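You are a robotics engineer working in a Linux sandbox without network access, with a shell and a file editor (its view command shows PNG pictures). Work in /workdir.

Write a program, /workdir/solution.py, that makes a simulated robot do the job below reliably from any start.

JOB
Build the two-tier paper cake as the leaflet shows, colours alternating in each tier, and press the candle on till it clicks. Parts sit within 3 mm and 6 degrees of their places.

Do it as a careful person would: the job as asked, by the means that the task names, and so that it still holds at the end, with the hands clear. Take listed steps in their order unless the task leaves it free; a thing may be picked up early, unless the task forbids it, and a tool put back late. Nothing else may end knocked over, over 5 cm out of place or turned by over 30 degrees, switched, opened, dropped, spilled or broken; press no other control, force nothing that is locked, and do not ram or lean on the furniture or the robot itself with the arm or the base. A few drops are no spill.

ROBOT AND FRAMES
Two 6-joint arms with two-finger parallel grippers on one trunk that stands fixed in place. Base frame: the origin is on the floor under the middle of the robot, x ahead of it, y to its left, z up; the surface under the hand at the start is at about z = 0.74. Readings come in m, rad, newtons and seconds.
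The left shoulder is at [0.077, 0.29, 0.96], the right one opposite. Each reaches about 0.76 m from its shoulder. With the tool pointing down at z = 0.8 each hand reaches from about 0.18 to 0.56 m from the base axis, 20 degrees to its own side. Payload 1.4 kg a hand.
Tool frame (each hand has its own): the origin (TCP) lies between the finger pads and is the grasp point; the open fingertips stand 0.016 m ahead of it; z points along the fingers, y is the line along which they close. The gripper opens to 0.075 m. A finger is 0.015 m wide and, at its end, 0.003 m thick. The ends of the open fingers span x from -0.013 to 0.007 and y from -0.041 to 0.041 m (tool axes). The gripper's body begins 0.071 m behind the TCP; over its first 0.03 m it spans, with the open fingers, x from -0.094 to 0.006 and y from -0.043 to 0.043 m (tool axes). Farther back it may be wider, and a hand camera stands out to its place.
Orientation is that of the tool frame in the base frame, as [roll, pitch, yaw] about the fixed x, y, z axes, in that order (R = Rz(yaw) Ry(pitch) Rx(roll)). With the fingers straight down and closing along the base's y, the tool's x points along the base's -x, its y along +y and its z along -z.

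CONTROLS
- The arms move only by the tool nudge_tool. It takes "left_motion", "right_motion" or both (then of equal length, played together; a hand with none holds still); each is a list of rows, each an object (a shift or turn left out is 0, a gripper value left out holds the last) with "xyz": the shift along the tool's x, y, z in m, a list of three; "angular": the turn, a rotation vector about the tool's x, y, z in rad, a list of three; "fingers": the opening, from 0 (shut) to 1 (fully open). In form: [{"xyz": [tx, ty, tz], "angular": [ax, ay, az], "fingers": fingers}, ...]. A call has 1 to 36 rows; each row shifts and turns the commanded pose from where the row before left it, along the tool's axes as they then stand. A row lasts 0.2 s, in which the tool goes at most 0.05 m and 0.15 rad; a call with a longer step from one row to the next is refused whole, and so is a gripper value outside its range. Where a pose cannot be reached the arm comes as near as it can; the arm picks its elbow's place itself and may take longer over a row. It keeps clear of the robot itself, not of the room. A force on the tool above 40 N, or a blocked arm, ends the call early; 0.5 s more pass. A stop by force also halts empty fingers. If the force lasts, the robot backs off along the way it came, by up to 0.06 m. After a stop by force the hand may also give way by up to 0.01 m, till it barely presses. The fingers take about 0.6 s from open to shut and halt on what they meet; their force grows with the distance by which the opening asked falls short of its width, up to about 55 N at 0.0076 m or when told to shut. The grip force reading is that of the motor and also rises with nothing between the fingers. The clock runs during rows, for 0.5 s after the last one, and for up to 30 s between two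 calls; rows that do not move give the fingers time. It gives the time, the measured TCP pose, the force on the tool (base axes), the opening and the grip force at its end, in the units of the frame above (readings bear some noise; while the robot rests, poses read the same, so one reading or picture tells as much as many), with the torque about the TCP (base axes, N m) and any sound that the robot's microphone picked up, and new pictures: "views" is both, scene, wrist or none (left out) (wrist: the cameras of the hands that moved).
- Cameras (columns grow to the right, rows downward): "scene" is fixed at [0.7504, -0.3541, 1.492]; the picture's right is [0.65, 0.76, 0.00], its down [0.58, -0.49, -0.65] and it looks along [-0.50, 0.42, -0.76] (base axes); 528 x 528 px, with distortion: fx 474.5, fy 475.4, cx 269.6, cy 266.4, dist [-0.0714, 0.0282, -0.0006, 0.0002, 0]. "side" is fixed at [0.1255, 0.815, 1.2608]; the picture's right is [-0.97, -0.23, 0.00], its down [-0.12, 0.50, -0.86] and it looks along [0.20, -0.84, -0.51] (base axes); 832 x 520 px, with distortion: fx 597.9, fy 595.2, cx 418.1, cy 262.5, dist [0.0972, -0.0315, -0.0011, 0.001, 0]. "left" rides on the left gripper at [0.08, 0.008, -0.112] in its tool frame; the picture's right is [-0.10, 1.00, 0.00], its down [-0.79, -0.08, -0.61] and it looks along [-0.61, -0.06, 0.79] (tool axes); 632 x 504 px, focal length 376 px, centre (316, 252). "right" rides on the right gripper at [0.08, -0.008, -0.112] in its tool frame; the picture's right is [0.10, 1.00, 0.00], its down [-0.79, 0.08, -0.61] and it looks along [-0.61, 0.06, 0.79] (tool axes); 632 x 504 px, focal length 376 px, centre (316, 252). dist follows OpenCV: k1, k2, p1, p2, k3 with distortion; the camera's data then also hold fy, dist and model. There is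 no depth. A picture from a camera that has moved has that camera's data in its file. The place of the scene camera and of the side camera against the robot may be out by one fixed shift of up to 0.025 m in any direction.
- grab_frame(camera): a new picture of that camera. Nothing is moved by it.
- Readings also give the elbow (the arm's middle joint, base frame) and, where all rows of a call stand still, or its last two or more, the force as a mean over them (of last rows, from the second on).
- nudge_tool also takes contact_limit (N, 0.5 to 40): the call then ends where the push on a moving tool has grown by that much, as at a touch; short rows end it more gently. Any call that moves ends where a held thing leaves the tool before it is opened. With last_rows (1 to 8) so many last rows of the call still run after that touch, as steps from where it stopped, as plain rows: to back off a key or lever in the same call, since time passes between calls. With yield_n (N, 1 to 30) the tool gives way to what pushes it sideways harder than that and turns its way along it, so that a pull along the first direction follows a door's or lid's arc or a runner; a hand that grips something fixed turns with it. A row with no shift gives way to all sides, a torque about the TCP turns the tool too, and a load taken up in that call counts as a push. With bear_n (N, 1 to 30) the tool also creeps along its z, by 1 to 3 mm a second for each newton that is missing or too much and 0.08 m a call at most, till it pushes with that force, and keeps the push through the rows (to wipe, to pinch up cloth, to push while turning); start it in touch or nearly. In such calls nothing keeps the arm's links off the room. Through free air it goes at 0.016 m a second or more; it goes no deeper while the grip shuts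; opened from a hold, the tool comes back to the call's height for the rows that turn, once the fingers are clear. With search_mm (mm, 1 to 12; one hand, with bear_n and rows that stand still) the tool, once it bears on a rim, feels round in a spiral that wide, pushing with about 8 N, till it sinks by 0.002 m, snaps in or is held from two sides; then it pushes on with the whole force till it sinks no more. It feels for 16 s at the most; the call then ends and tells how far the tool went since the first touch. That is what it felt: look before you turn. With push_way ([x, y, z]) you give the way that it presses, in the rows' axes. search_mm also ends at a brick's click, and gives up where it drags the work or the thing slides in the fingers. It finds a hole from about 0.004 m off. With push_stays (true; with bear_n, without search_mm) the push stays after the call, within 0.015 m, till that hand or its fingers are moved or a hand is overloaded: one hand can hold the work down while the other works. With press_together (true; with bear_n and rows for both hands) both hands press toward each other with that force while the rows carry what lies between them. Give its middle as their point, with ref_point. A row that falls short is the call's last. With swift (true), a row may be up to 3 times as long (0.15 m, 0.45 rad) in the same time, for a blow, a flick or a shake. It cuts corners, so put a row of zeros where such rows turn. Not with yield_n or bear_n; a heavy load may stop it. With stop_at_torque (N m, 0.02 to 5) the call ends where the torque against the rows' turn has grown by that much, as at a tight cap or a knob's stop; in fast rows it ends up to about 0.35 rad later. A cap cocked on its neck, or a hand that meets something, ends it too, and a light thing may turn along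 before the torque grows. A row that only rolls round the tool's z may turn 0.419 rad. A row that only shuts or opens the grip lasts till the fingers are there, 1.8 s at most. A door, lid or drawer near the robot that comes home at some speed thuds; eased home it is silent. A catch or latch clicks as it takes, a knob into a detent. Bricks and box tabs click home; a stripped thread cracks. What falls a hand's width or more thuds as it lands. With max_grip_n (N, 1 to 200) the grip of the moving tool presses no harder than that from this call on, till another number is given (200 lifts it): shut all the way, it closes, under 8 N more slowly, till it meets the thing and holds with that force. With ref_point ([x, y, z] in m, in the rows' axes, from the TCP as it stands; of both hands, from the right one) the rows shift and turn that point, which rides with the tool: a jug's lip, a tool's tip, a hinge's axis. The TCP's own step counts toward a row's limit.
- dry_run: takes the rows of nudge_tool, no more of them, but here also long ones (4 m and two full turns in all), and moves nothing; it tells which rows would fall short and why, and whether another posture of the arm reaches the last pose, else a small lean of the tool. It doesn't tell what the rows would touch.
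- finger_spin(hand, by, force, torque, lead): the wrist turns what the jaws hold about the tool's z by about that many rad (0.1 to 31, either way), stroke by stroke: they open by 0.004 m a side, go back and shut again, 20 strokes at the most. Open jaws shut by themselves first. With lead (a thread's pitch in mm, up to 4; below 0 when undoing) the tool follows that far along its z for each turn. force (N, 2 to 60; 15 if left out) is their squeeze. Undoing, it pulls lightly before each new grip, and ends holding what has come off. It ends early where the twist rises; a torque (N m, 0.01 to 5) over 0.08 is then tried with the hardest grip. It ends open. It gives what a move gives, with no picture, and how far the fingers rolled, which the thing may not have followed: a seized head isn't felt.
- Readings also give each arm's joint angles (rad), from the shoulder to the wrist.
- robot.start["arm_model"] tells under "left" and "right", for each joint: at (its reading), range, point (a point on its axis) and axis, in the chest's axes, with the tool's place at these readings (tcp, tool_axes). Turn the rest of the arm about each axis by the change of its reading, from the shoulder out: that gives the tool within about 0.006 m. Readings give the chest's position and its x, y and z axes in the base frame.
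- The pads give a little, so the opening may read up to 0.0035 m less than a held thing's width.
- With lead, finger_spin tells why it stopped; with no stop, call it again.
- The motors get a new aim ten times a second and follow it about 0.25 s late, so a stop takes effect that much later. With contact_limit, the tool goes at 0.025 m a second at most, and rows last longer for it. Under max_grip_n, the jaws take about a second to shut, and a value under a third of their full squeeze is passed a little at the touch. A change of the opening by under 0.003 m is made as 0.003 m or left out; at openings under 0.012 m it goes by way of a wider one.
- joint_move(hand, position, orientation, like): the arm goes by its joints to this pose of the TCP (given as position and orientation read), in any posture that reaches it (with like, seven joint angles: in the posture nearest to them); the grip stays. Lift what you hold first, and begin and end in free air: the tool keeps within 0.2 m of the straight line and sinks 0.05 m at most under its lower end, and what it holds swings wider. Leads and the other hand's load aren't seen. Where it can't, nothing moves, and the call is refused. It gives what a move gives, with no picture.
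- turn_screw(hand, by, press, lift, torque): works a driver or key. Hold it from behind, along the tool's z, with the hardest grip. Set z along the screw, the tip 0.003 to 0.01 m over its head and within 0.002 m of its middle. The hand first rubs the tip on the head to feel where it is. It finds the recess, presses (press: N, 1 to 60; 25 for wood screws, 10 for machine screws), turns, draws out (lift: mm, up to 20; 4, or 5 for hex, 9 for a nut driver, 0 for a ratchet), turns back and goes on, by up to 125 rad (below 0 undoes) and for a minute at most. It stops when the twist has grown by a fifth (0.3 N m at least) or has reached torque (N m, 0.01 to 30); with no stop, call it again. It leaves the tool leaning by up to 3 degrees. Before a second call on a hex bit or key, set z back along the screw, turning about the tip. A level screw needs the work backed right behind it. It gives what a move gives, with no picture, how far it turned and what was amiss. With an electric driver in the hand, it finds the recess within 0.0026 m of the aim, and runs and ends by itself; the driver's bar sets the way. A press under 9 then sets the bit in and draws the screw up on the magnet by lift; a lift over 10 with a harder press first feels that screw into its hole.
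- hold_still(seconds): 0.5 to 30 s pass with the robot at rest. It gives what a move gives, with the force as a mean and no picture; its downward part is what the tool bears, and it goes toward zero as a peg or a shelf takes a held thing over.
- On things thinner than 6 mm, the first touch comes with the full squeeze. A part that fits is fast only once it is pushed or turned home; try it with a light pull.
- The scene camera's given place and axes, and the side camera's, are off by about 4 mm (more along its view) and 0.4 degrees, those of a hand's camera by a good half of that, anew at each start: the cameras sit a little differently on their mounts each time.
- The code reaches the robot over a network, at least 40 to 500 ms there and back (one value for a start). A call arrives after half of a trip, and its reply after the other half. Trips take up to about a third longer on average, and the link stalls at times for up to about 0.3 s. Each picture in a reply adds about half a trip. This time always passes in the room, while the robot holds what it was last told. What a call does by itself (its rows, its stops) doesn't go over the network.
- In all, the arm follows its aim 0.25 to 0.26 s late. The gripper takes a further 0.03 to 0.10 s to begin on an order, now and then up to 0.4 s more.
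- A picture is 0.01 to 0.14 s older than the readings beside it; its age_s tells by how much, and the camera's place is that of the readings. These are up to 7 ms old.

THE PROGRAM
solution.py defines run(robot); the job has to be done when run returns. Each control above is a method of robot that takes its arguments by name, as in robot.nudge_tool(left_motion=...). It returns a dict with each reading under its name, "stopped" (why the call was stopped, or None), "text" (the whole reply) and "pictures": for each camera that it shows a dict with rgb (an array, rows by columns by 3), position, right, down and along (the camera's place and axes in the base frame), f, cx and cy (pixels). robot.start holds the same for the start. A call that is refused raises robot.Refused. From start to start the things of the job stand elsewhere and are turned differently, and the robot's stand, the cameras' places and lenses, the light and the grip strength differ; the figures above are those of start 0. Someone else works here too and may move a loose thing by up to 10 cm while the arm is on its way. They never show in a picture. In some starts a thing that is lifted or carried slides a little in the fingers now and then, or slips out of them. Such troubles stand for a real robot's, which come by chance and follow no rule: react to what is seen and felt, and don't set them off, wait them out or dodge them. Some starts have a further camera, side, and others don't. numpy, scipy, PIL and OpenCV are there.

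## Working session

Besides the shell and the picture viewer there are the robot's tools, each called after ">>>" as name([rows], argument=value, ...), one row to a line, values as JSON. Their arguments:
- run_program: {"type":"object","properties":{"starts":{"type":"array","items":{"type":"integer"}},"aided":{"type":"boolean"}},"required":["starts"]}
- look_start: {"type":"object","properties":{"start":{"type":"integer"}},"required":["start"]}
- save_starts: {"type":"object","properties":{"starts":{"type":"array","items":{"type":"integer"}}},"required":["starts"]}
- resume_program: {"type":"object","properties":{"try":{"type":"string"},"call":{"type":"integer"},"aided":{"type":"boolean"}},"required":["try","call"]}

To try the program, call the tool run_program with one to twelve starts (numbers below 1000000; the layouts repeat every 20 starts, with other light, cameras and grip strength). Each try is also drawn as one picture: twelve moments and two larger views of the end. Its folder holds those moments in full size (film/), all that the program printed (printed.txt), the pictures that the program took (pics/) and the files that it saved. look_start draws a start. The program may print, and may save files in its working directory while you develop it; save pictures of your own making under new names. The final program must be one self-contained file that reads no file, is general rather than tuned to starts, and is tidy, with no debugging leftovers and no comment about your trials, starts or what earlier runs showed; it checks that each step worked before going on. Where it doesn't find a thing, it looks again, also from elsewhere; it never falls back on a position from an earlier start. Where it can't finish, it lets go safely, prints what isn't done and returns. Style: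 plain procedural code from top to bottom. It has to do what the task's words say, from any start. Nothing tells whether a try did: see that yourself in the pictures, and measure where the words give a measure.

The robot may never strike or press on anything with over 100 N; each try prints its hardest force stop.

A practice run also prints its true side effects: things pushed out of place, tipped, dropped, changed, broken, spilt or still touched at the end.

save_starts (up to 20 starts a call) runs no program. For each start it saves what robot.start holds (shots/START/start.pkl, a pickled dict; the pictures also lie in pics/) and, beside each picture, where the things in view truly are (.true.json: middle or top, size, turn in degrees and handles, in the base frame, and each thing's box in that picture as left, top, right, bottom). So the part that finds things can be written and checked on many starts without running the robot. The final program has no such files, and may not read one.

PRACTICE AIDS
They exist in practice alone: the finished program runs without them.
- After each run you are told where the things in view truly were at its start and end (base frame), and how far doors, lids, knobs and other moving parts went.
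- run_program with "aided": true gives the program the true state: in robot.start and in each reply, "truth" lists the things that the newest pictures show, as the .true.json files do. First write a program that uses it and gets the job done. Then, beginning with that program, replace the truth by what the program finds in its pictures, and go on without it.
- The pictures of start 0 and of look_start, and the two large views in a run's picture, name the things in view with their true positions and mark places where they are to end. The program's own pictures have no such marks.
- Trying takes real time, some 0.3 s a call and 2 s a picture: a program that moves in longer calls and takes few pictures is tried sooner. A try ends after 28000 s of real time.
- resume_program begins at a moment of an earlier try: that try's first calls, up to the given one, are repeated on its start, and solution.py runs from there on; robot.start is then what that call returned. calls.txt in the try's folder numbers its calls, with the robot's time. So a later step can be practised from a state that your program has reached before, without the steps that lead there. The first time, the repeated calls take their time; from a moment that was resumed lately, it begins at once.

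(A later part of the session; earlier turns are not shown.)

View /workdir/tmp/scene0.png

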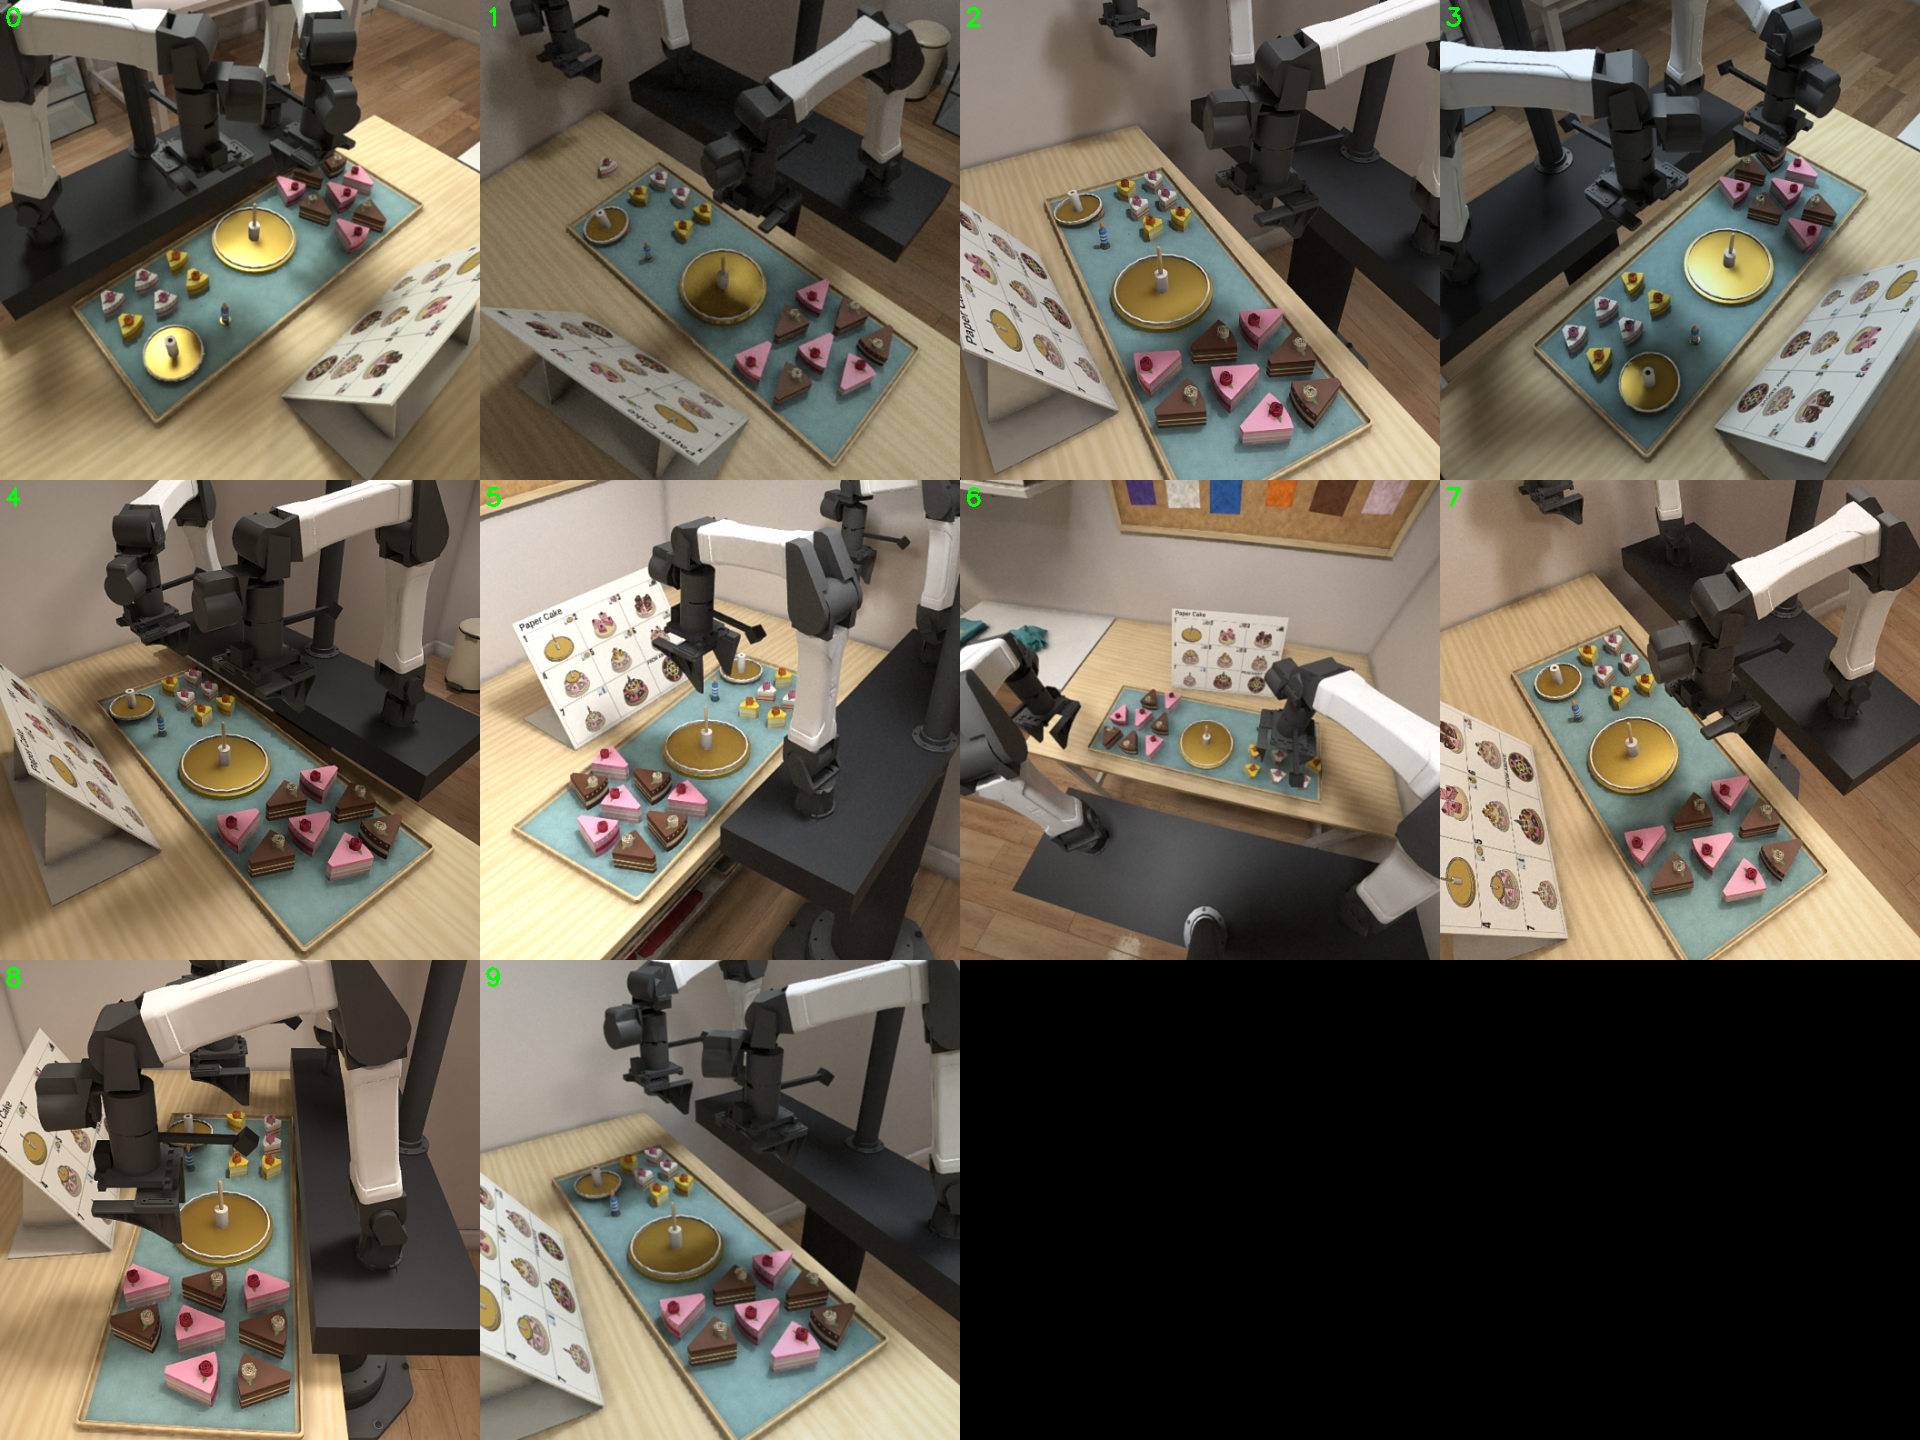

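View /workdir/tmp/scene1.png

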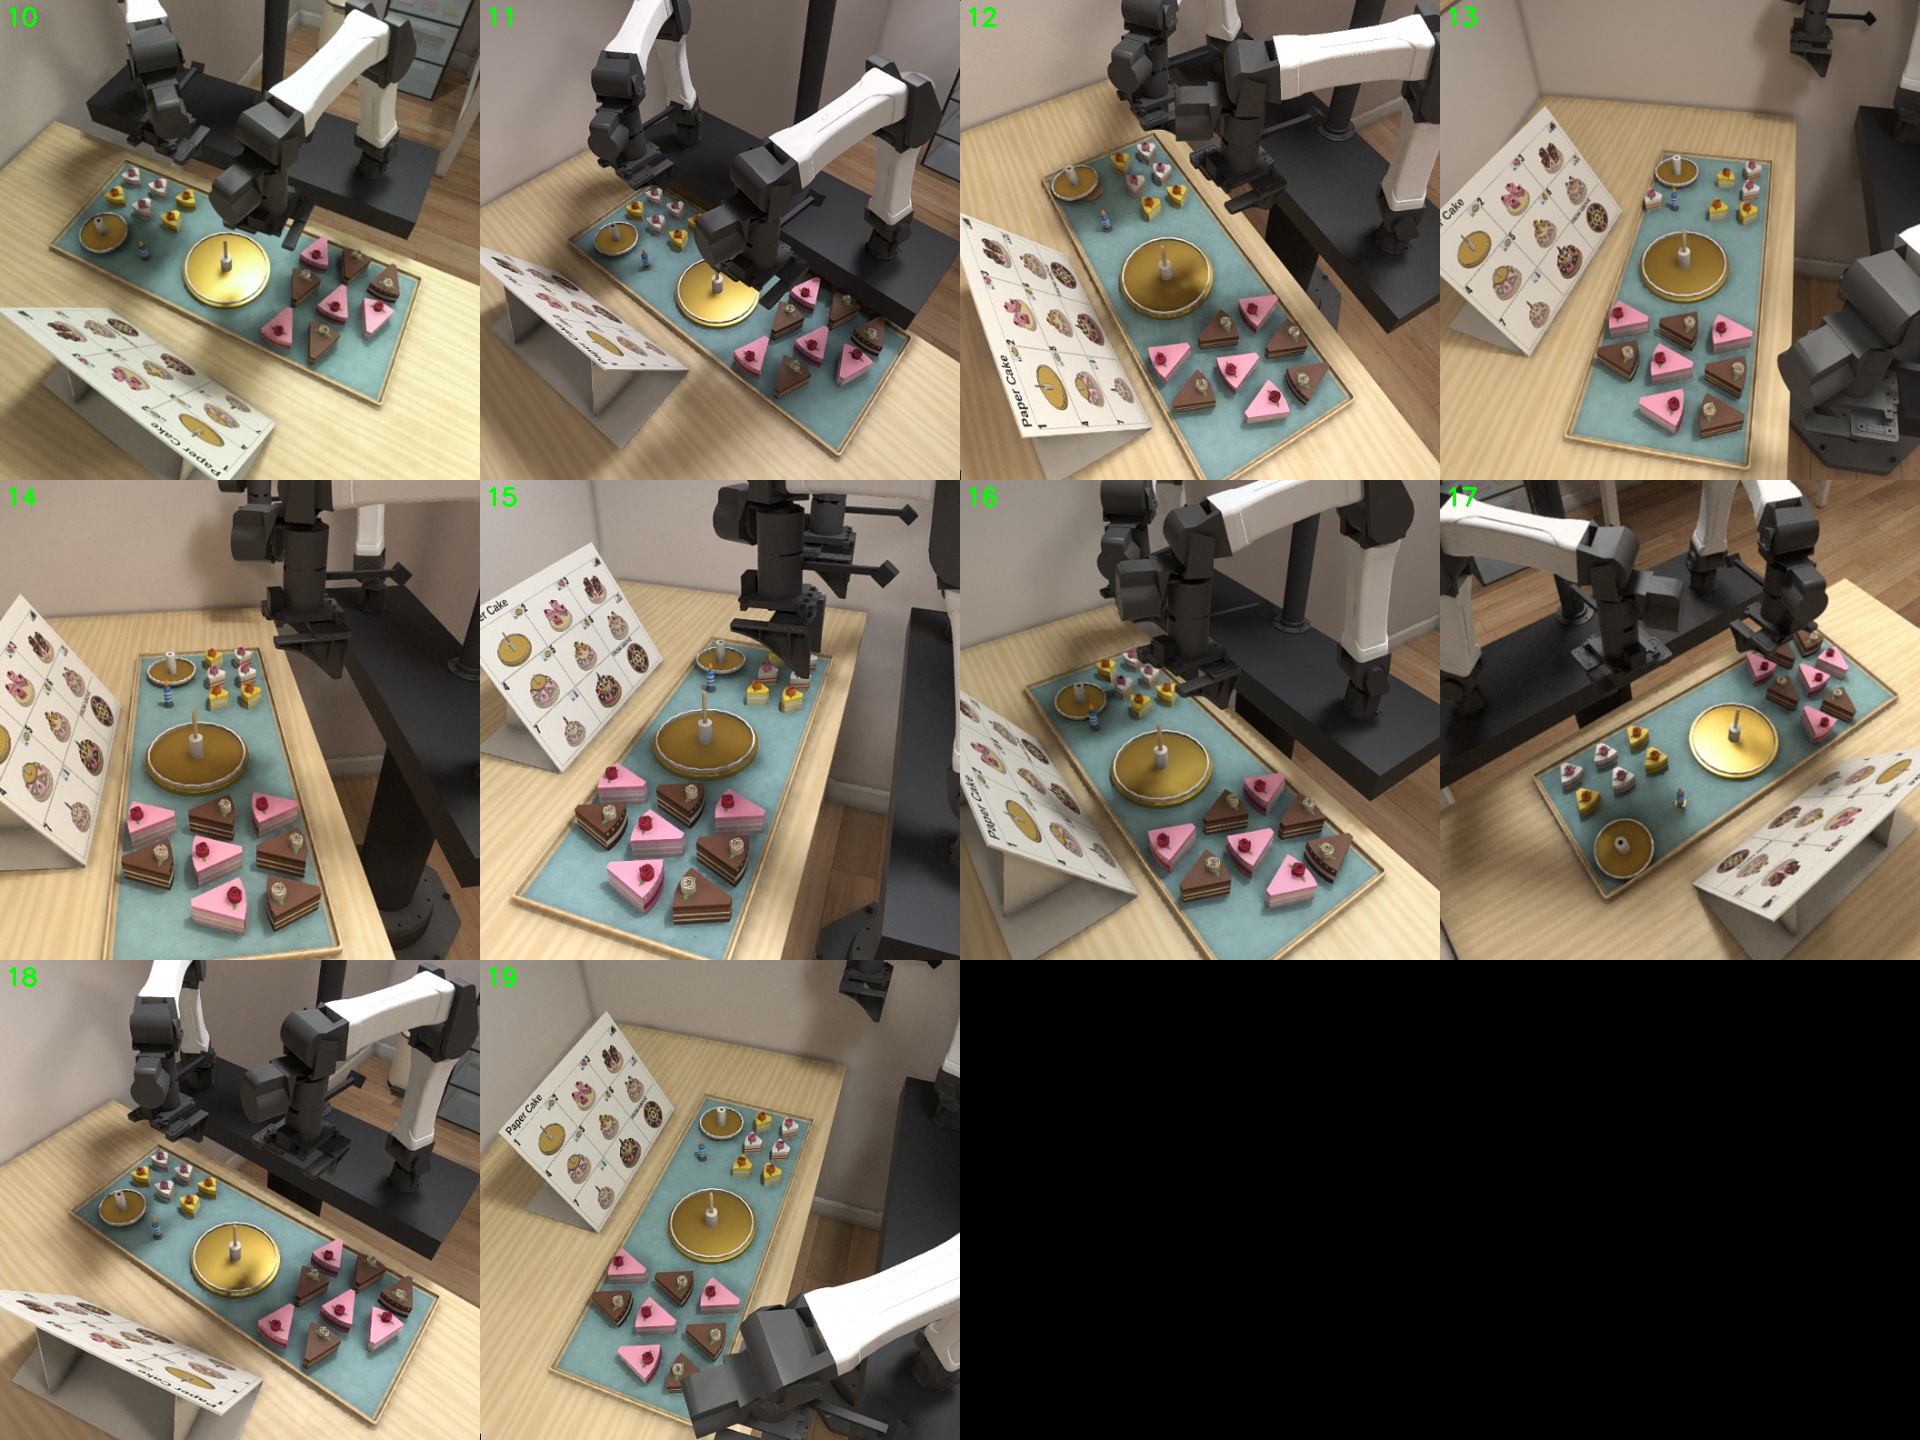

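```bash
cd /workdir; cat > dev/tab.py <<'E'
import json,pickle,glob,numpy as np
for s in range(20):
    T={}
    for f in glob.glob(f'shots/{s}/pics/*.true.json'):
        for t in json.load(open(f))['things']:
            T[(t['name'],tuple(t['centre']))]=t
    d=pickle.load(open(f'shots/{s}/start.pkl','rb'))
    print('==',s,'L',d['left_position'],np.round(d['left_orientation'],2),'R',d['right_position'],np.round(d['right_orientation'],2),d['chest position'], len(T))
    out=[]
    for k,t in sorted(T.items()):
        n=''.join(w[0] for w in t['name'].split()[:2]) if 'wedge' in t['name'] else t['name']
        ex={a:b for a,b in t.items() if a not in('name','centre','size','yaw','tilt','foot_top_z','box')}
        if s<3 or 'wedge' not in t['name'] or n=='sw':
          out.append(f"{n}({t['centre'][0]:.3f},{t['centre'][1]:.3f},{t['foot_top_z'][0]:.3f},{t['yaw']:.0f}{',tilt'+str(t['tilt']) if t['tilt'] else ''}{ex if ex else ''}{t['size'] if n not in ('lb','lp','sw','sy') and s<2 else ''})")
    print(' '.join(out))
E
python3 dev/tab.py
```

```text
== 0 L [0.3028, 0.1412, 0.9648] [3.14 0.01 3.13] R [0.2636, -0.0722, 1.0166] [ 3.14  0.   -3.13] [0.0, 0.0, 0.9599] 16
gold cake drum(0.270,0.071,0.745,4[0.194, 0.194, 0.118]) lb(0.208,0.393,0.745,1) lb(0.213,0.313,0.745,-179) lb(0.312,0.235,0.745,-179) lb(0.409,0.318,0.745,-179) lp(0.211,0.233,0.745,1) lp(0.307,0.315,0.745,1) lp(0.309,0.395,0.745,-179) lp(0.407,0.237,0.745,1) small tier board(0.389,-0.231,0.753,-89[0.113, 0.113, 0.051]) sw(0.217,-0.186,0.745,-6) sw(0.219,-0.267,0.745,7) sw(0.287,-0.185,0.745,-3) sy(0.215,-0.107,0.745,10) sy(0.285,-0.105,0.745,-10) sy(0.289,-0.266,0.745,13)
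== 1 L [0.3402, 0.2008, 0.9641] [-3.14  0.    3.14] R [0.2902, -0.4161, 0.9609] [-3.14 -0.02  3.13] [0.0, -0.0001, 0.96] 16
gold cake drum(0.437,0.167,0.745,-114[0.194, 0.194, 0.118]) lb(0.335,0.422,0.745,178) lb(0.335,0.502,0.745,-2) lb(0.431,0.339,0.745,178) lb(0.531,0.416,0.745,178) lp(0.330,0.342,0.745,-2) lp(0.430,0.419,0.745,-2) lp(0.436,0.499,0.745,178) lp(0.526,0.336,0.745,-2) small tier board(0.502,-0.157,0.744,-49,tilt8[0.113, 0.113, 0.051]) sw(0.312,-0.158,0.745,4) sw(0.314,-0.078,0.745,-9) sw(0.370,-0.308,0.740,79) sy(0.317,0.002,0.745,7) sy(0.382,-0.161,0.745,10) sy(0.387,0.000,0.745,-13)
== 2 L [0.3338, 0.2129, 0.9631] [3.13 0.   3.14] R [0.2739, -0.4496, 1.02] [-3.14  0.    3.14] [0.0, 0.0001, 0.9598] 16
gold cake drum(0.493,0.075,0.745,-92) lb(0.384,0.407,0.745,-2) lb(0.385,0.327,0.745,178) lb(0.480,0.244,0.745,178) lb(0.581,0.320,0.745,178) lp(0.379,0.247,0.745,-2) lp(0.479,0.324,0.745,-2) lp(0.485,0.404,0.745,178) lp(0.575,0.240,0.745,-2) small tier board(0.557,-0.247,0.742,-78,tilt8) sw(0.359,-0.253,0.745,4) sw(0.362,-0.172,0.745,-9) sw(0.432,-0.175,0.745,-6) sy(0.364,-0.093,0.745,7) sy(0.429,-0.256,0.745,10) sy(0.434,-0.095,0.745,-13)
== 3 L [0.3058, 0.2515, 0.9626] [3.14 0.01 3.14] R [0.2645, -0.0514, 1.0078] [ 3.13 -0.   -3.12] [0.0, 0.0, 0.9599] 16
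gold cake drum(0.384,0.113,0.745,-88) small tier board(0.443,-0.185,0.753,-88) sw(0.271,-0.144,0.745,-5) sw(0.274,-0.224,0.745,8) sw(0.340,-0.141,0.745,-2)
== 4 L [0.3206, 0.2342, 0.9947] [3.13 0.01 3.14] R [0.3223, -0.0857, 0.9641] [ 3.14  0.01 -3.13] [0.0, 0.0001, 0.96] 16
gold cake drum(0.338,0.089,0.745,-94) small tier board(0.387,-0.228,0.753,-74) sw(0.194,-0.235,0.745,2) sw(0.199,-0.154,0.745,-11) sw(0.269,-0.159,0.745,-8)
== 5 L [0.2973, 0.2616, 1.0117] [3.14 0.   3.14] R [0.3038, -0.3913, 0.9617] [-3.14 -0.01  3.14] [-0.0001, -0.0, 0.96] 16
gold cake drum(0.383,0.175,0.745,-17) small tier board(0.500,-0.133,0.753,-11) sw(0.312,-0.077,0.745,-5) sw(0.315,-0.158,0.745,8) sw(0.382,-0.075,0.745,-2)
== 6 L [0.2379, 0.4942, 0.96] [ 3.14 -0.01 -3.13] R [0.3192, -0.0977, 0.9651] [ 3.14  0.01 -3.13] [0.0, 0.0002, 0.9601] 16
gold cake drum(0.441,0.109,0.745,-107) small tier board(0.537,-0.188,0.753,-91) sw(0.365,-0.219,0.745,5) sw(0.366,-0.138,0.745,-8) sw(0.436,-0.139,0.745,-5)
== 7 L [0.3118, 0.2446, 0.9641] [3.14 0.01 3.14] R [0.2857, -0.4265, 1.0078] [-3.14 -0.01  3.13] [0.0001, -0.0002, 0.9601] 16
gold cake drum(0.440,0.098,0.745,179) small tier board(0.487,-0.177,0.753,-90) sw(0.316,-0.208,0.745,6) sw(0.317,-0.128,0.745,-7) sw(0.387,-0.128,0.745,-4)
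== 8 L [0.3486, 0.3349, 0.9647] [-3.14  0.    3.13] R [0.2701, -0.0115, 0.9655] [ 3.13 -0.   -3.13] [0.0001, 0.0, 0.9601] 16
gold cake drum(0.310,0.136,0.745,-173) small tier board(0.408,-0.174,0.753,-85) sw(0.212,-0.199,0.745,5) sw(0.214,-0.118,0.745,-8) sw(0.284,-0.120,0.745,-5)
== 9 L [0.2671, 0.0581, 0.9639] [3.14 0.01 3.13] R [0.3179, -0.2327, 0.9628] [ 3.14  0.   -3.14] [0.0001, 0.0002, 0.96] 16
gold cake drum(0.438,-0.029,0.745,-88) small tier board(0.496,-0.327,0.753,-88) sw(0.324,-0.285,0.745,-5) sw(0.327,-0.365,0.745,8) sw(0.394,-0.282,0.745,-2)
== 10 L [0.3474, 0.1876, 0.9637] [3.14 0.01 3.13] R [0.2666, -0.0515, 0.964] [ 3.14  0.   -3.13] [-0.0, -0.0, 0.9601] 16
gold cake drum(0.385,0.097,0.745,-90) small tier board(0.432,-0.203,0.753,-90) sw(0.261,-0.235,0.745,6) sw(0.261,-0.155,0.745,-7) sw(0.331,-0.155,0.745,-4)
== 11 L [0.3367, 0.2072, 0.9631] [3.14 0.01 3.14] R [0.2995, -0.1419, 0.9634] [ 3.13 -0.   -3.13] [-0.0001, -0.0001, 0.9601] 16
gold cake drum(0.326,0.060,0.745,-88) small tier board(0.387,-0.238,0.753,-88) sw(0.214,-0.197,0.745,-5) sw(0.217,-0.277,0.745,8) sw(0.284,-0.194,0.745,-2)
== 12 L [0.2929, 0.1593, 1.0051] [-3.13 -0.    3.14] R [0.3139, -0.1087, 0.9632] [ 3.13 -0.   -3.13] [0.0001, 0.0002, 0.9601] 16
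gold cake drum(0.447,0.093,0.745,-90) small tier board(0.519,-0.245,0.742,-32,tilt7) sw(0.325,-0.159,0.745,-7) sw(0.326,-0.240,0.745,6) sw(0.395,-0.159,0.745,-4)
== 13 L [0.2385, 0.4868, 0.9601] [ 3.14 -0.01 -3.14] R [0.2815, -0.4347, 0.962] [-3.14 -0.02  3.13] [0.0001, 0.0, 0.96] 16
gold cake drum(0.550,0.110,0.745,-90) small tier board(0.622,-0.193,0.753,171) sw(0.427,-0.222,0.745,6) sw(0.427,-0.141,0.745,-7) sw(0.657,-0.073,0.745,1)
== 14 L [0.2976, 0.1551, 1.0026] [3.14 0.01 3.14] R [0.2704, -0.4464, 0.9586] [-3.14 -0.02  3.13] [0.0, -0.0001, 0.96] 16
gold cake drum(0.505,0.076,0.745,-90) small tier board(0.552,-0.224,0.753,-90) sw(0.381,-0.255,0.745,6) sw(0.381,-0.175,0.745,-7) sw(0.451,-0.175,0.745,-4)
== 15 L [0.3072, 0.1273, 1.0059] [-3.13  0.    3.13] R [0.2992, -0.1442, 1.0081] [ 3.13 -0.   -3.13] [0.0001, 0.0001, 0.9599] 16
gold cake drum(0.493,0.063,0.745,-90) small tier board(0.559,-0.225,0.753,-71) sw(0.367,-0.269,0.745,6) sw(0.368,-0.188,0.745,-7) sw(0.438,-0.189,0.745,-4)
== 16 L [0.3359, 0.2085, 0.9632] [3.14 0.   3.14] R [0.2702, -0.0265, 0.9645] [ 3.14  0.   -3.12] [-0.0002, -0.0002, 0.9599] 16
gold cake drum(0.391,0.130,0.745,-90) small tier board(0.440,-0.134,0.744,88,tilt8) sw(0.270,-0.122,0.745,-7) sw(0.271,-0.203,0.745,6) sw(0.340,-0.122,0.745,-4)
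== 17 L [0.3396, 0.2037, 0.9625] [3.14 0.   3.14] R [0.2646, -0.0703, 1.001] [-3.14  0.01 -3.13] [-0.0002, -0.0, 0.9599] 16
gold cake drum(0.400,0.119,0.745,-92) small tier board(0.465,-0.207,0.743,68,tilt8) sw(0.266,-0.209,0.745,4) sw(0.269,-0.128,0.745,-9) sw(0.339,-0.131,0.745,-6)
== 18 L [0.2778, 0.185, 1.0216] [-3.13 -0.    3.14] R [0.3153, -0.1019, 0.9641] [ 3.13 -0.   -3.13] [-0.0001, 0.0001, 0.9601] 16
gold cake drum(0.388,0.093,0.745,-88) small tier board(0.449,-0.204,0.753,-88) sw(0.276,-0.163,0.745,-5) sw(0.279,-0.244,0.745,8) sw(0.346,-0.160,0.745,-2)
== 19 L [0.2555, 0.4725, 0.9813] [ 3.14 -0.01 -3.13] R [0.271, -0.4517, 1.0194] [-3.14 -0.    3.13] [0.0001, -0.0002, 0.9602] 16
gold cake drum(0.512,0.069,0.745,102) small tier board(0.587,-0.232,0.753,-92) sw(0.415,-0.258,0.745,4) sw(0.418,-0.178,0.745,-9) sw(0.487,-0.180,0.745,-6)
```

>>> look_start(start=5)

```text
time_s: 0.0
left_position: [0.2973, 0.2616, 1.0117]
left_orientation: [3.138, 0.004, 3.14]
left_wrist_force: [-0.7, -1.1, 0.3]
left_moment: [0.01, -0.02, -0.02]
left_finger_gap: 0.075
left_grasp_force: 0.0
left_joint angles: [0.138, 0.047, 0.0, 1.651, 1.44, 1.574, 0.136]
left_elbow: [0.092, 0.2962, 1.2241]
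right_position: [0.3038, -0.3913, 0.9617]
right_orientation: [-3.141, -0.013, 3.135]
right_wrist_force: [0.3, -0.3, 0.4]
right_moment: [-0.02, -0.02, -0.01]
right_finger_gap: 0.075
right_grasp_force: 0.1
right_joint angles: [-0.307, 0.126, 0.0, 1.766, 1.262, 1.574, -0.3]
right_elbow: [0.111, -0.3161, 1.222]
chest position: [-0.0001, -0.0, 0.96]
chest axes: [[1.0, 0.0004, 0.0], [-0.0004, 1.0, 0.0], [0.0, 0.0, 1.0]]
pictures: runs/002_start5/pics/000_scene.png, runs/002_start5/pics/000_right.png, runs/002_start5/pics/000_left.png, runs/002_start5/pics/000_side.png
```

View /workdir/runs/002_start5/pics/000_scene.png

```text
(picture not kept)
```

```bash
cd /workdir; cat > dev/crop.py <<'E'
import sys,cv2
f,x0,y0,x1,y1,k=sys.argv[1],*map(int,sys.argv[2:7])
im=cv2.imread(f)[y0:y1,x0:x1]
cv2.imwrite(sys.argv[7] if len(sys.argv)>7 else 'tmp/crop.png',cv2.resize(im,None,fx=k,fy=k,interpolation=cv2.INTER_CUBIC))
E
python3 - <<'E'
import pickle,cv2,numpy as np
ims=[]
for s in range(20):
    d=pickle.load(open(f'shots/{s}/start.pkl','rb'))
    ims.append(cv2.resize(d['pictures']['side']['rgb'][:,:,::-1],(416,260),interpolation=cv2.INTER_AREA))
cv2.imwrite('tmp/side.png',np.vstack([np.hstack(ims[i:i+4]) for i in range(0,20,4)]))
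E
```

```text
(no output)
```

View /workdir/tmp/side.png

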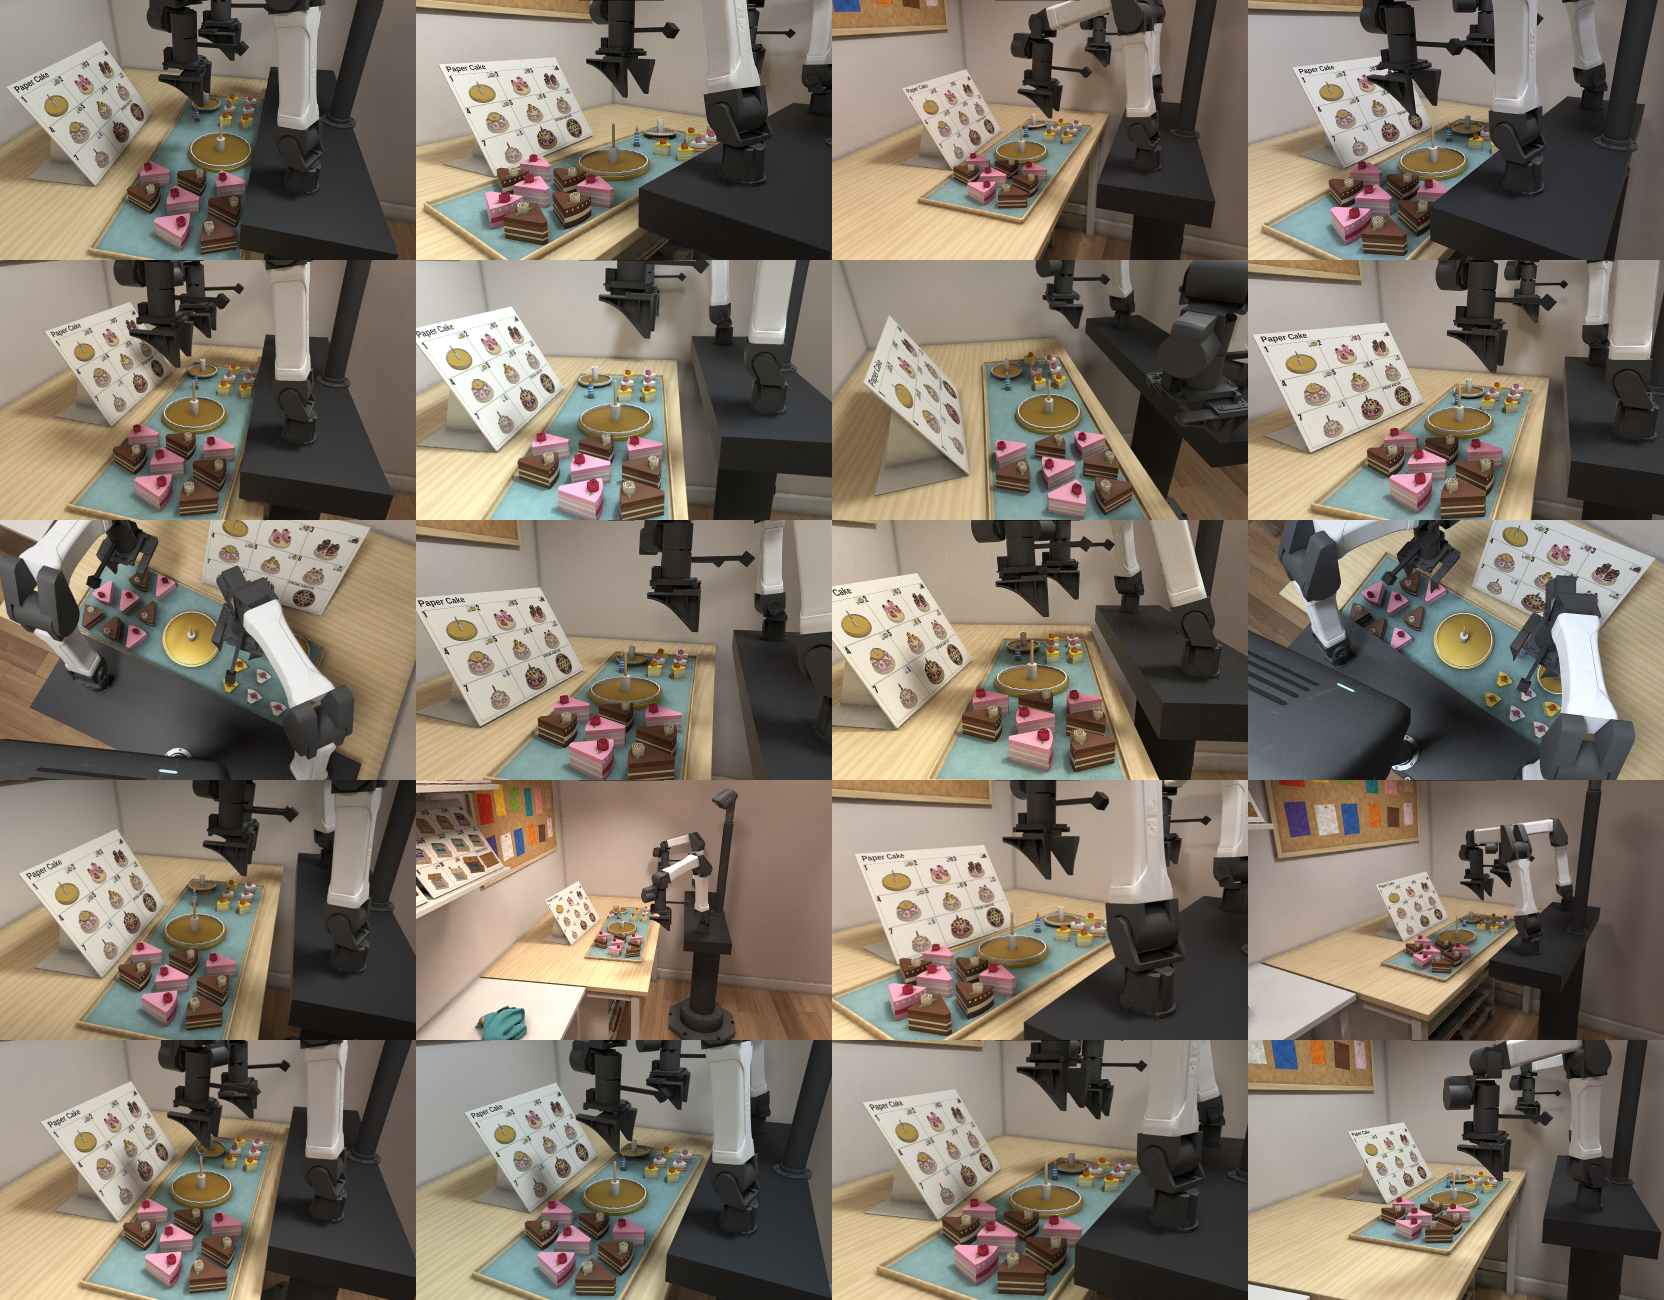

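```bash
cd /workdir; python3 dev/crop.py shots/14/pics/000_side.png 30 120 460 410 4
```

```text
(no output)
```

View /workdir/tmp/crop.png

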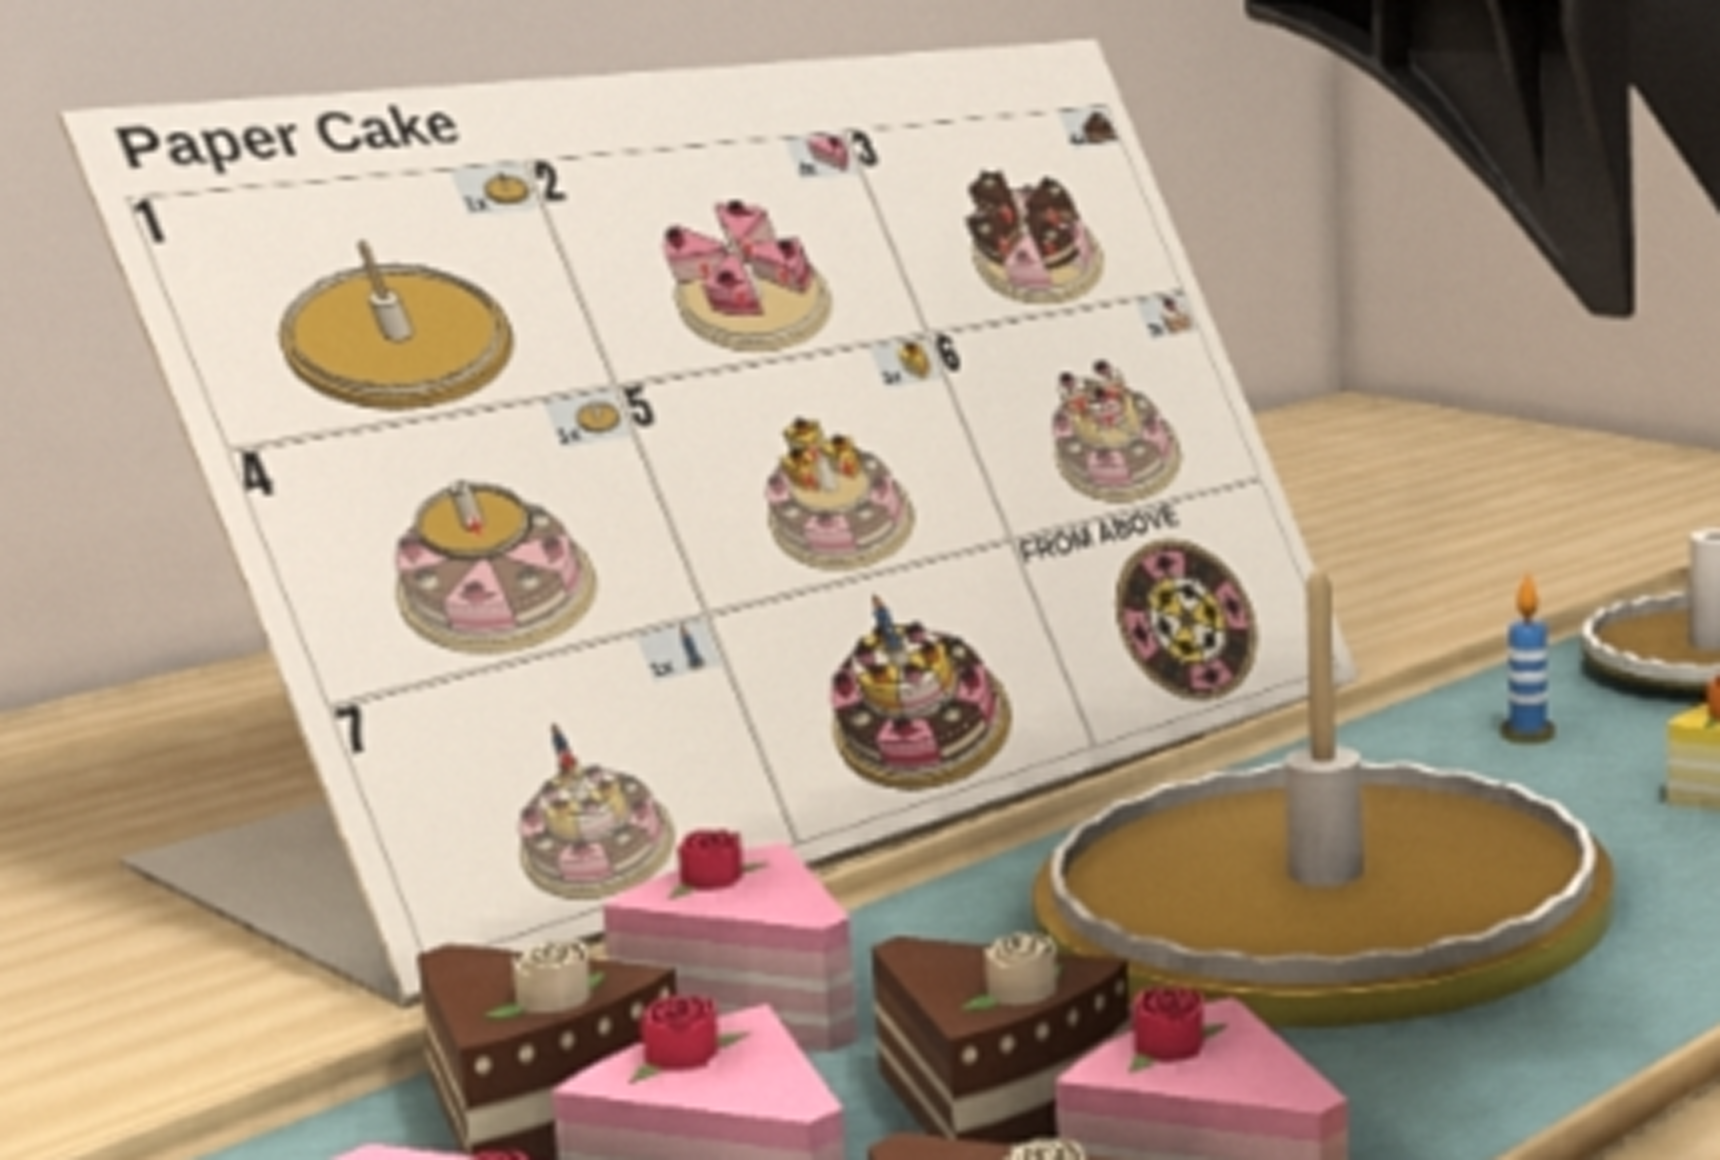

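```bash
cd /workdir; cat > dev/base.py <<'E'
import numpy as np, pickle, time, os
from scipy.spatial.transform import Rotation as Rot
np.set_printoptions(precision=4,suppress=True,linewidth=160)
def T_(R=np.eye(3),p=(0,0,0)):
    T=np.eye(4);T[:3,:3]=R;T[:3,3]=p;return T
def inv(T): return T_(T[:3,:3].T,-T[:3,:3].T@T[:3,3])
def rv(v): return Rot.from_rotvec(v).as_matrix()
def rlog(R): return Rot.from_matrix(R).as_rotvec()
def read(r,h): return T_(Rot.from_euler('xyz',r[h+'_orientation']).as_matrix(),r[h+'_position'])
DOWN=np.diag([-1.,1,-1])
def pose(p,yaw=0,lean=0):
    return T_(rv([0,0,np.radians(yaw)])@rv([0,-np.radians(lean),0])@DOWN,p)
def rows_between(A,B,step=0.03,ang=0.12,n=None):
    d=B[:3,3]-A[:3,3];w=rlog(A[:3,:3].T@B[:3,:3])
    n=n or int(max(1,np.ceil(np.linalg.norm(d)/step),np.ceil(np.linalg.norm(w)/ang)))
    rows=[]
    for i in range(n):
        R=A[:3,:3]@rv(w*i/n)
        rows.append({'xyz':(R.T@d/n).tolist(),'angular':(w/n).tolist()})
    return rows
LOG=[]
CMD={}
def log(tag,r):
    LOG.append((tag,r,{k:v.copy() for k,v in CMD.items()}))
def go(robot,h,B,views=None,fingers=None,still=0,step=0.03,quiet=False,**kw):
    rows=rows_between(CMD[h],B,step)+[{'xyz':[0,0,0]} for _ in range(still)]
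    if fingers is not None: rows[0]['fingers']=fingers
    if views: kw['views']=views
    r=robot.nudge_tool(**{h+'_motion':rows},**kw)
    CMD[h]=B.copy()
    M=read(r,h)
    if not quiet: print(h,'t',r['time_s'],'cmd',B[:3,3],'err mm',(M[:3,3]-B[:3,3])*1e3,'deg',np.degrees(rlog(M[:3,:3]@B[:3,:3].T)).round(2),'F',r[h+'_wrist_force'],r['stopped'])
    log('go',r)
    return r
def save():
    pickle.dump(LOG,open('log.pkl','wb'))
E
cat > dev/e1.py <<'E'
def run(robot):
    s=robot.start
    print(os.getcwd(), os.path.exists('/workdir/dev/base.py'))
    for h in('left','right'): CMD[h]=read(s,h)
    log('start',s)
    tr={t['name']:np.array(t['centre']) for t in s['truth']} if isinstance(s['truth'],list) else None
    print(s['truth'] if tr is None else tr)
    D=tr['gold cake drum'];B=tr['small tier board']
    r=go(robot,'right',pose([0.3,-0.3,0.95]),views='wrist')
    print(r['text']); print(r.keys())
    for p,y,l in [((D[0],D[1],0.95),0,0),((D[0]+.03,D[1],0.90),0,-15),((D[0]+.1,D[1]-0.0,0.93),0,30),((D[0]+.13,D[1]-0.08,0.92),0,35),((D[0]+.15,D[1]-0.1,0.88),0,20),((D[0]+.02,D[1]+0.05,0.90),0,0),((D[0],D[1]+0.06,0.88),-60,0),((D[0]-0.02,D[1]+0.06,0.82),-90,0),((D[0],D[1]+0.2,0.90),0,0),((D[0]-0.03,D[1]+0.17,0.84),0,0),((D[0]+0.02,D[1]+0.25,0.84),60,0),((D[0]+0.02,D[1]+0.25,0.84),-90,0),((0.3,0.35,0.95),0,0)]:
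        go(robot,'left',pose(p,y,l),views='wrist')
    for p,y,l in [((B[0],B[1],0.90),0,0),((B[0],B[1],0.84),0,0),((B[0]+.01,B[1],0.84),0,25),((B[0]-0.1,B[1]+0.05,0.88),0,0),((B[0]-0.1,B[1]+0.05,0.83),0,0),((B[0]-0.1,B[1]+0.05,0.83),80,0),((B[0],B[1]+0.12,0.85),0,0),((B[0],B[1]+0.12,0.84),0,25),((D[0],D[1],0.91),45,0),((D[0],D[1],0.91),45,25)]:
        go(robot,'right',pose(p,y,l),views='wrist')
    save()
E
cat dev/base.py dev/e1.py > solution.py
```

```text
(no output)
```

>>> run_program(starts=[10], aided=true)

```text
start 10: the program ran to its end; ended at 54 s after 24 calls; force stops 0; side effects: none; picture: runs/003_start10/film.png
truly, at the start (base frame, m): gold cake drum middle [0.385, 0.097, 0.804], turned -90.0 degrees; large pink cake wedge middle [0.265, 0.265, 0.772], turned 0.0 degrees; large brown cake wedge middle [0.269, 0.345, 0.772], turned 180.0 degrees; large pink cake wedge middle [0.364, 0.345, 0.772], turned 0.0 degrees; large brown cake wedge middle [0.266, 0.425, 0.772], turned 0.0 degrees; large pink cake wedge middle [0.367, 0.425, 0.772], turned 180.0 degrees; large brown cake wedge middle [0.367, 0.265, 0.772], turned 180.0 degrees; large pink cake wedge middle [0.461, 0.264, 0.772], turned 0.0 degrees; large brown cake wedge middle [0.465, 0.344, 0.772], turned 180.0 degrees; small tier board middle [0.432, -0.203, 0.778], turned -90.0 degrees; small yellow cake wedge middle [0.261, -0.075, 0.768], turned 9.0 degrees; small white cake wedge middle [0.261, -0.155, 0.768], turned -7.0 degrees; small yellow cake wedge middle [0.331, -0.075, 0.768], turned -11.0 degrees; small white cake wedge middle [0.261, -0.235, 0.768], turned 6.0 degrees; small yellow cake wedge middle [0.331, -0.236, 0.768], turned 12.0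 degrees; small white cake wedge middle [0.331, -0.155, 0.768], turned -4.0 degrees
truly, at the end (base frame, m): gold cake drum middle [0.385, 0.097, 0.804], turned -90.0 degrees; large pink cake wedge middle [0.265, 0.265, 0.772], turned 0.0 degrees; large brown cake wedge middle [0.269, 0.345, 0.772], turned 180.0 degrees; large pink cake wedge middle [0.364, 0.345, 0.772], turned 0.0 degrees; large brown cake wedge middle [0.266, 0.425, 0.772], turned 0.0 degrees; large pink cake wedge middle [0.367, 0.425, 0.772], turned 180.0 degrees; large brown cake wedge middle [0.367, 0.265, 0.772], turned 180.0 degrees; large pink cake wedge middle [0.461, 0.264, 0.772], turned 0.0 degrees; large brown cake wedge middle [0.465, 0.344, 0.772], turned 180.0 degrees; small tier board middle [0.432, -0.203, 0.778], turned -90.0 degrees; small yellow cake wedge middle [0.261, -0.075, 0.768], turned 9.0 degrees; small white cake wedge middle [0.261, -0.155, 0.768], turned -7.0 degrees; small yellow cake wedge middle [0.331, -0.075, 0.768], turned -11.0 degrees; small white cake wedge middle [0.261, -0.235, 0.768], turned 6.0 degrees; small yellow cake wedge middle [0.331, -0.236, 0.768], turned 12.0 degrees; small white cake wedge middle [0.331, -0.155, 0.768], turned -4.0 degrees
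.2  -1.13] F [-4.1, 2.8, -1.8] None
left t 5.4 cmd [0.415 0.097 0.9  ] err mm [ 3.1 -6.4 17.8] deg [ -1.18 -11.39   0.63] F [-5.0, 3.1, -3.1] None
left t 7.6 cmd [0.485 0.097 0.93 ] err mm [-24.1   1.6  17.1] deg [-0.02 -2.49  0.19] F [3.0, -1.9, 2.0] None
left t 9.0 cmd [0.515 0.017 0.92 ] err mm [-23.2   0.2  29.4] deg [-0.61 -5.45 -1.33] F [-3.2, 2.4, -1.7] None
left t 10.4 cmd [ 0.535 -0.003  0.88 ] err mm [ 5.7 -7.5 44.3] deg [ -1.7  -11.7    0.02] F [-2.7, 3.4, 0.2] None
left t 12.7 cmd [0.405 0.147 0.9  ] err mm [-8.9 -0.8 14.4] deg [ 1.23 -6.29  1.07] F [2.8, -1.6, 0.5] None
left t 15.3 cmd [0.385 0.157 0.88 ] err mm [-12.1   2.1  12.2] deg [ 0.91 -4.92  2.68] F [3.2, -2.5, -0.4] None
left t 17.3 cmd [0.365 0.157 0.82 ] err mm [-8.5  2.8 14.1] deg [ 0.74 -4.89  2.5 ] F [1.4, -0.5, -0.5] None
left t 20.9 cmd [0.385 0.297 0.9  ] err mm [-16.6   1.5   3.3] deg [ 0.91 -4.89 -2.17] F [-0.2, -0.2, -1.0] None
left t 22.4 cmd [0.355 0.267 0.84 ] err mm [-8.8  4.7 16.7] deg [ 0.29 -4.93 -0.76] F [1.4, -0.8, -0.1] None
left t 25.0 cmd [0.405 0.347 0.84 ] err mm [-10.    1.4  19.7] deg [ 1.   -6.79 -2.18] F [-3.0, -1.0, -0.6] None
left t 30.2 cmd [0.405 0.347 0.84 ] err mm [-9.4  0.  13.4] deg [-0.79 -5.04  2.86] F [1.9, 1.0, 0.0] None
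left t 33.8 cmd [0.3  0.35 0.95] err mm [-11.6   2.7   5.9] deg [ 0.62 -7.12 -2.45] F [2.2, 0.8, 0.8] None
right t 35.9 cmd [ 0.432 -0.203  0.9  ] err mm [ 1.5 -5.6  3.3] deg [-0.02 -1.09  0.66] F [-3.3, -1.4, -0.6] None
right t 37.3 cmd [ 0.432 -0.203  0.84 ] err mm [-1.4 -5.7  9.7] deg [-0.21 -0.    0.32] F [0.7, -0.4, 0.4] None
right t 38.9 cmd [ 0.442 -0.203  0.84 ] err mm [-11.6  -3.8  -9.2] deg [-0.11  4.6   0.57] F [2.6, -0.3, -1.1] None
right t 40.7 cmd [ 0.332 -0.153  0.88 ] err mm [  1.1  -4.5 -11.7] deg [-1.23 -0.3   1.12] F [-0.2, -1.0, -1.9] None
right t 41.9 cmd [ 0.332 -0.153  0.83 ] err mm [-1.2 -3.3  8.6] deg [-1.01  0.11  0.38] F [0.5, -0.3, 0.3] None
right t 45.2 cmd [ 0.332 -0.153  0.83 ] err mm [ 0.2 -2.4 -2.6] deg [-1.12  0.84 -2.8 ] F [2.8, 2.6, -1.7] None
right t 48.4 cmd [ 0.432 -0.083  0.85 ] err mm [0.  1.2 6.5] deg [ 0.24 -1.43  2.9 ] F [-5.2, -1.9, -0.3] None
right t 50.0 cmd [ 0.432 -0.083  0.84 ] err mm [-12.2  -4.8  -8.9] deg [-1.09  4.65  0.86] F [3.0, 2.2, -1.3] None
right t 52.2 cmd [0.385 0.097 0.91 ] err mm [ 23.9 -33.7 -11.3] deg [  6.1   -9.39 -12.04] F [-2.6, -3.1, -0.6] None
right t 53.9 cmd [0.385 0.097 0.91 ] err mm [  2.8 -52.1 -27.4] deg [  0.1   -2.35 -11.39] F [3.6, 3.1, 0.3] None
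```

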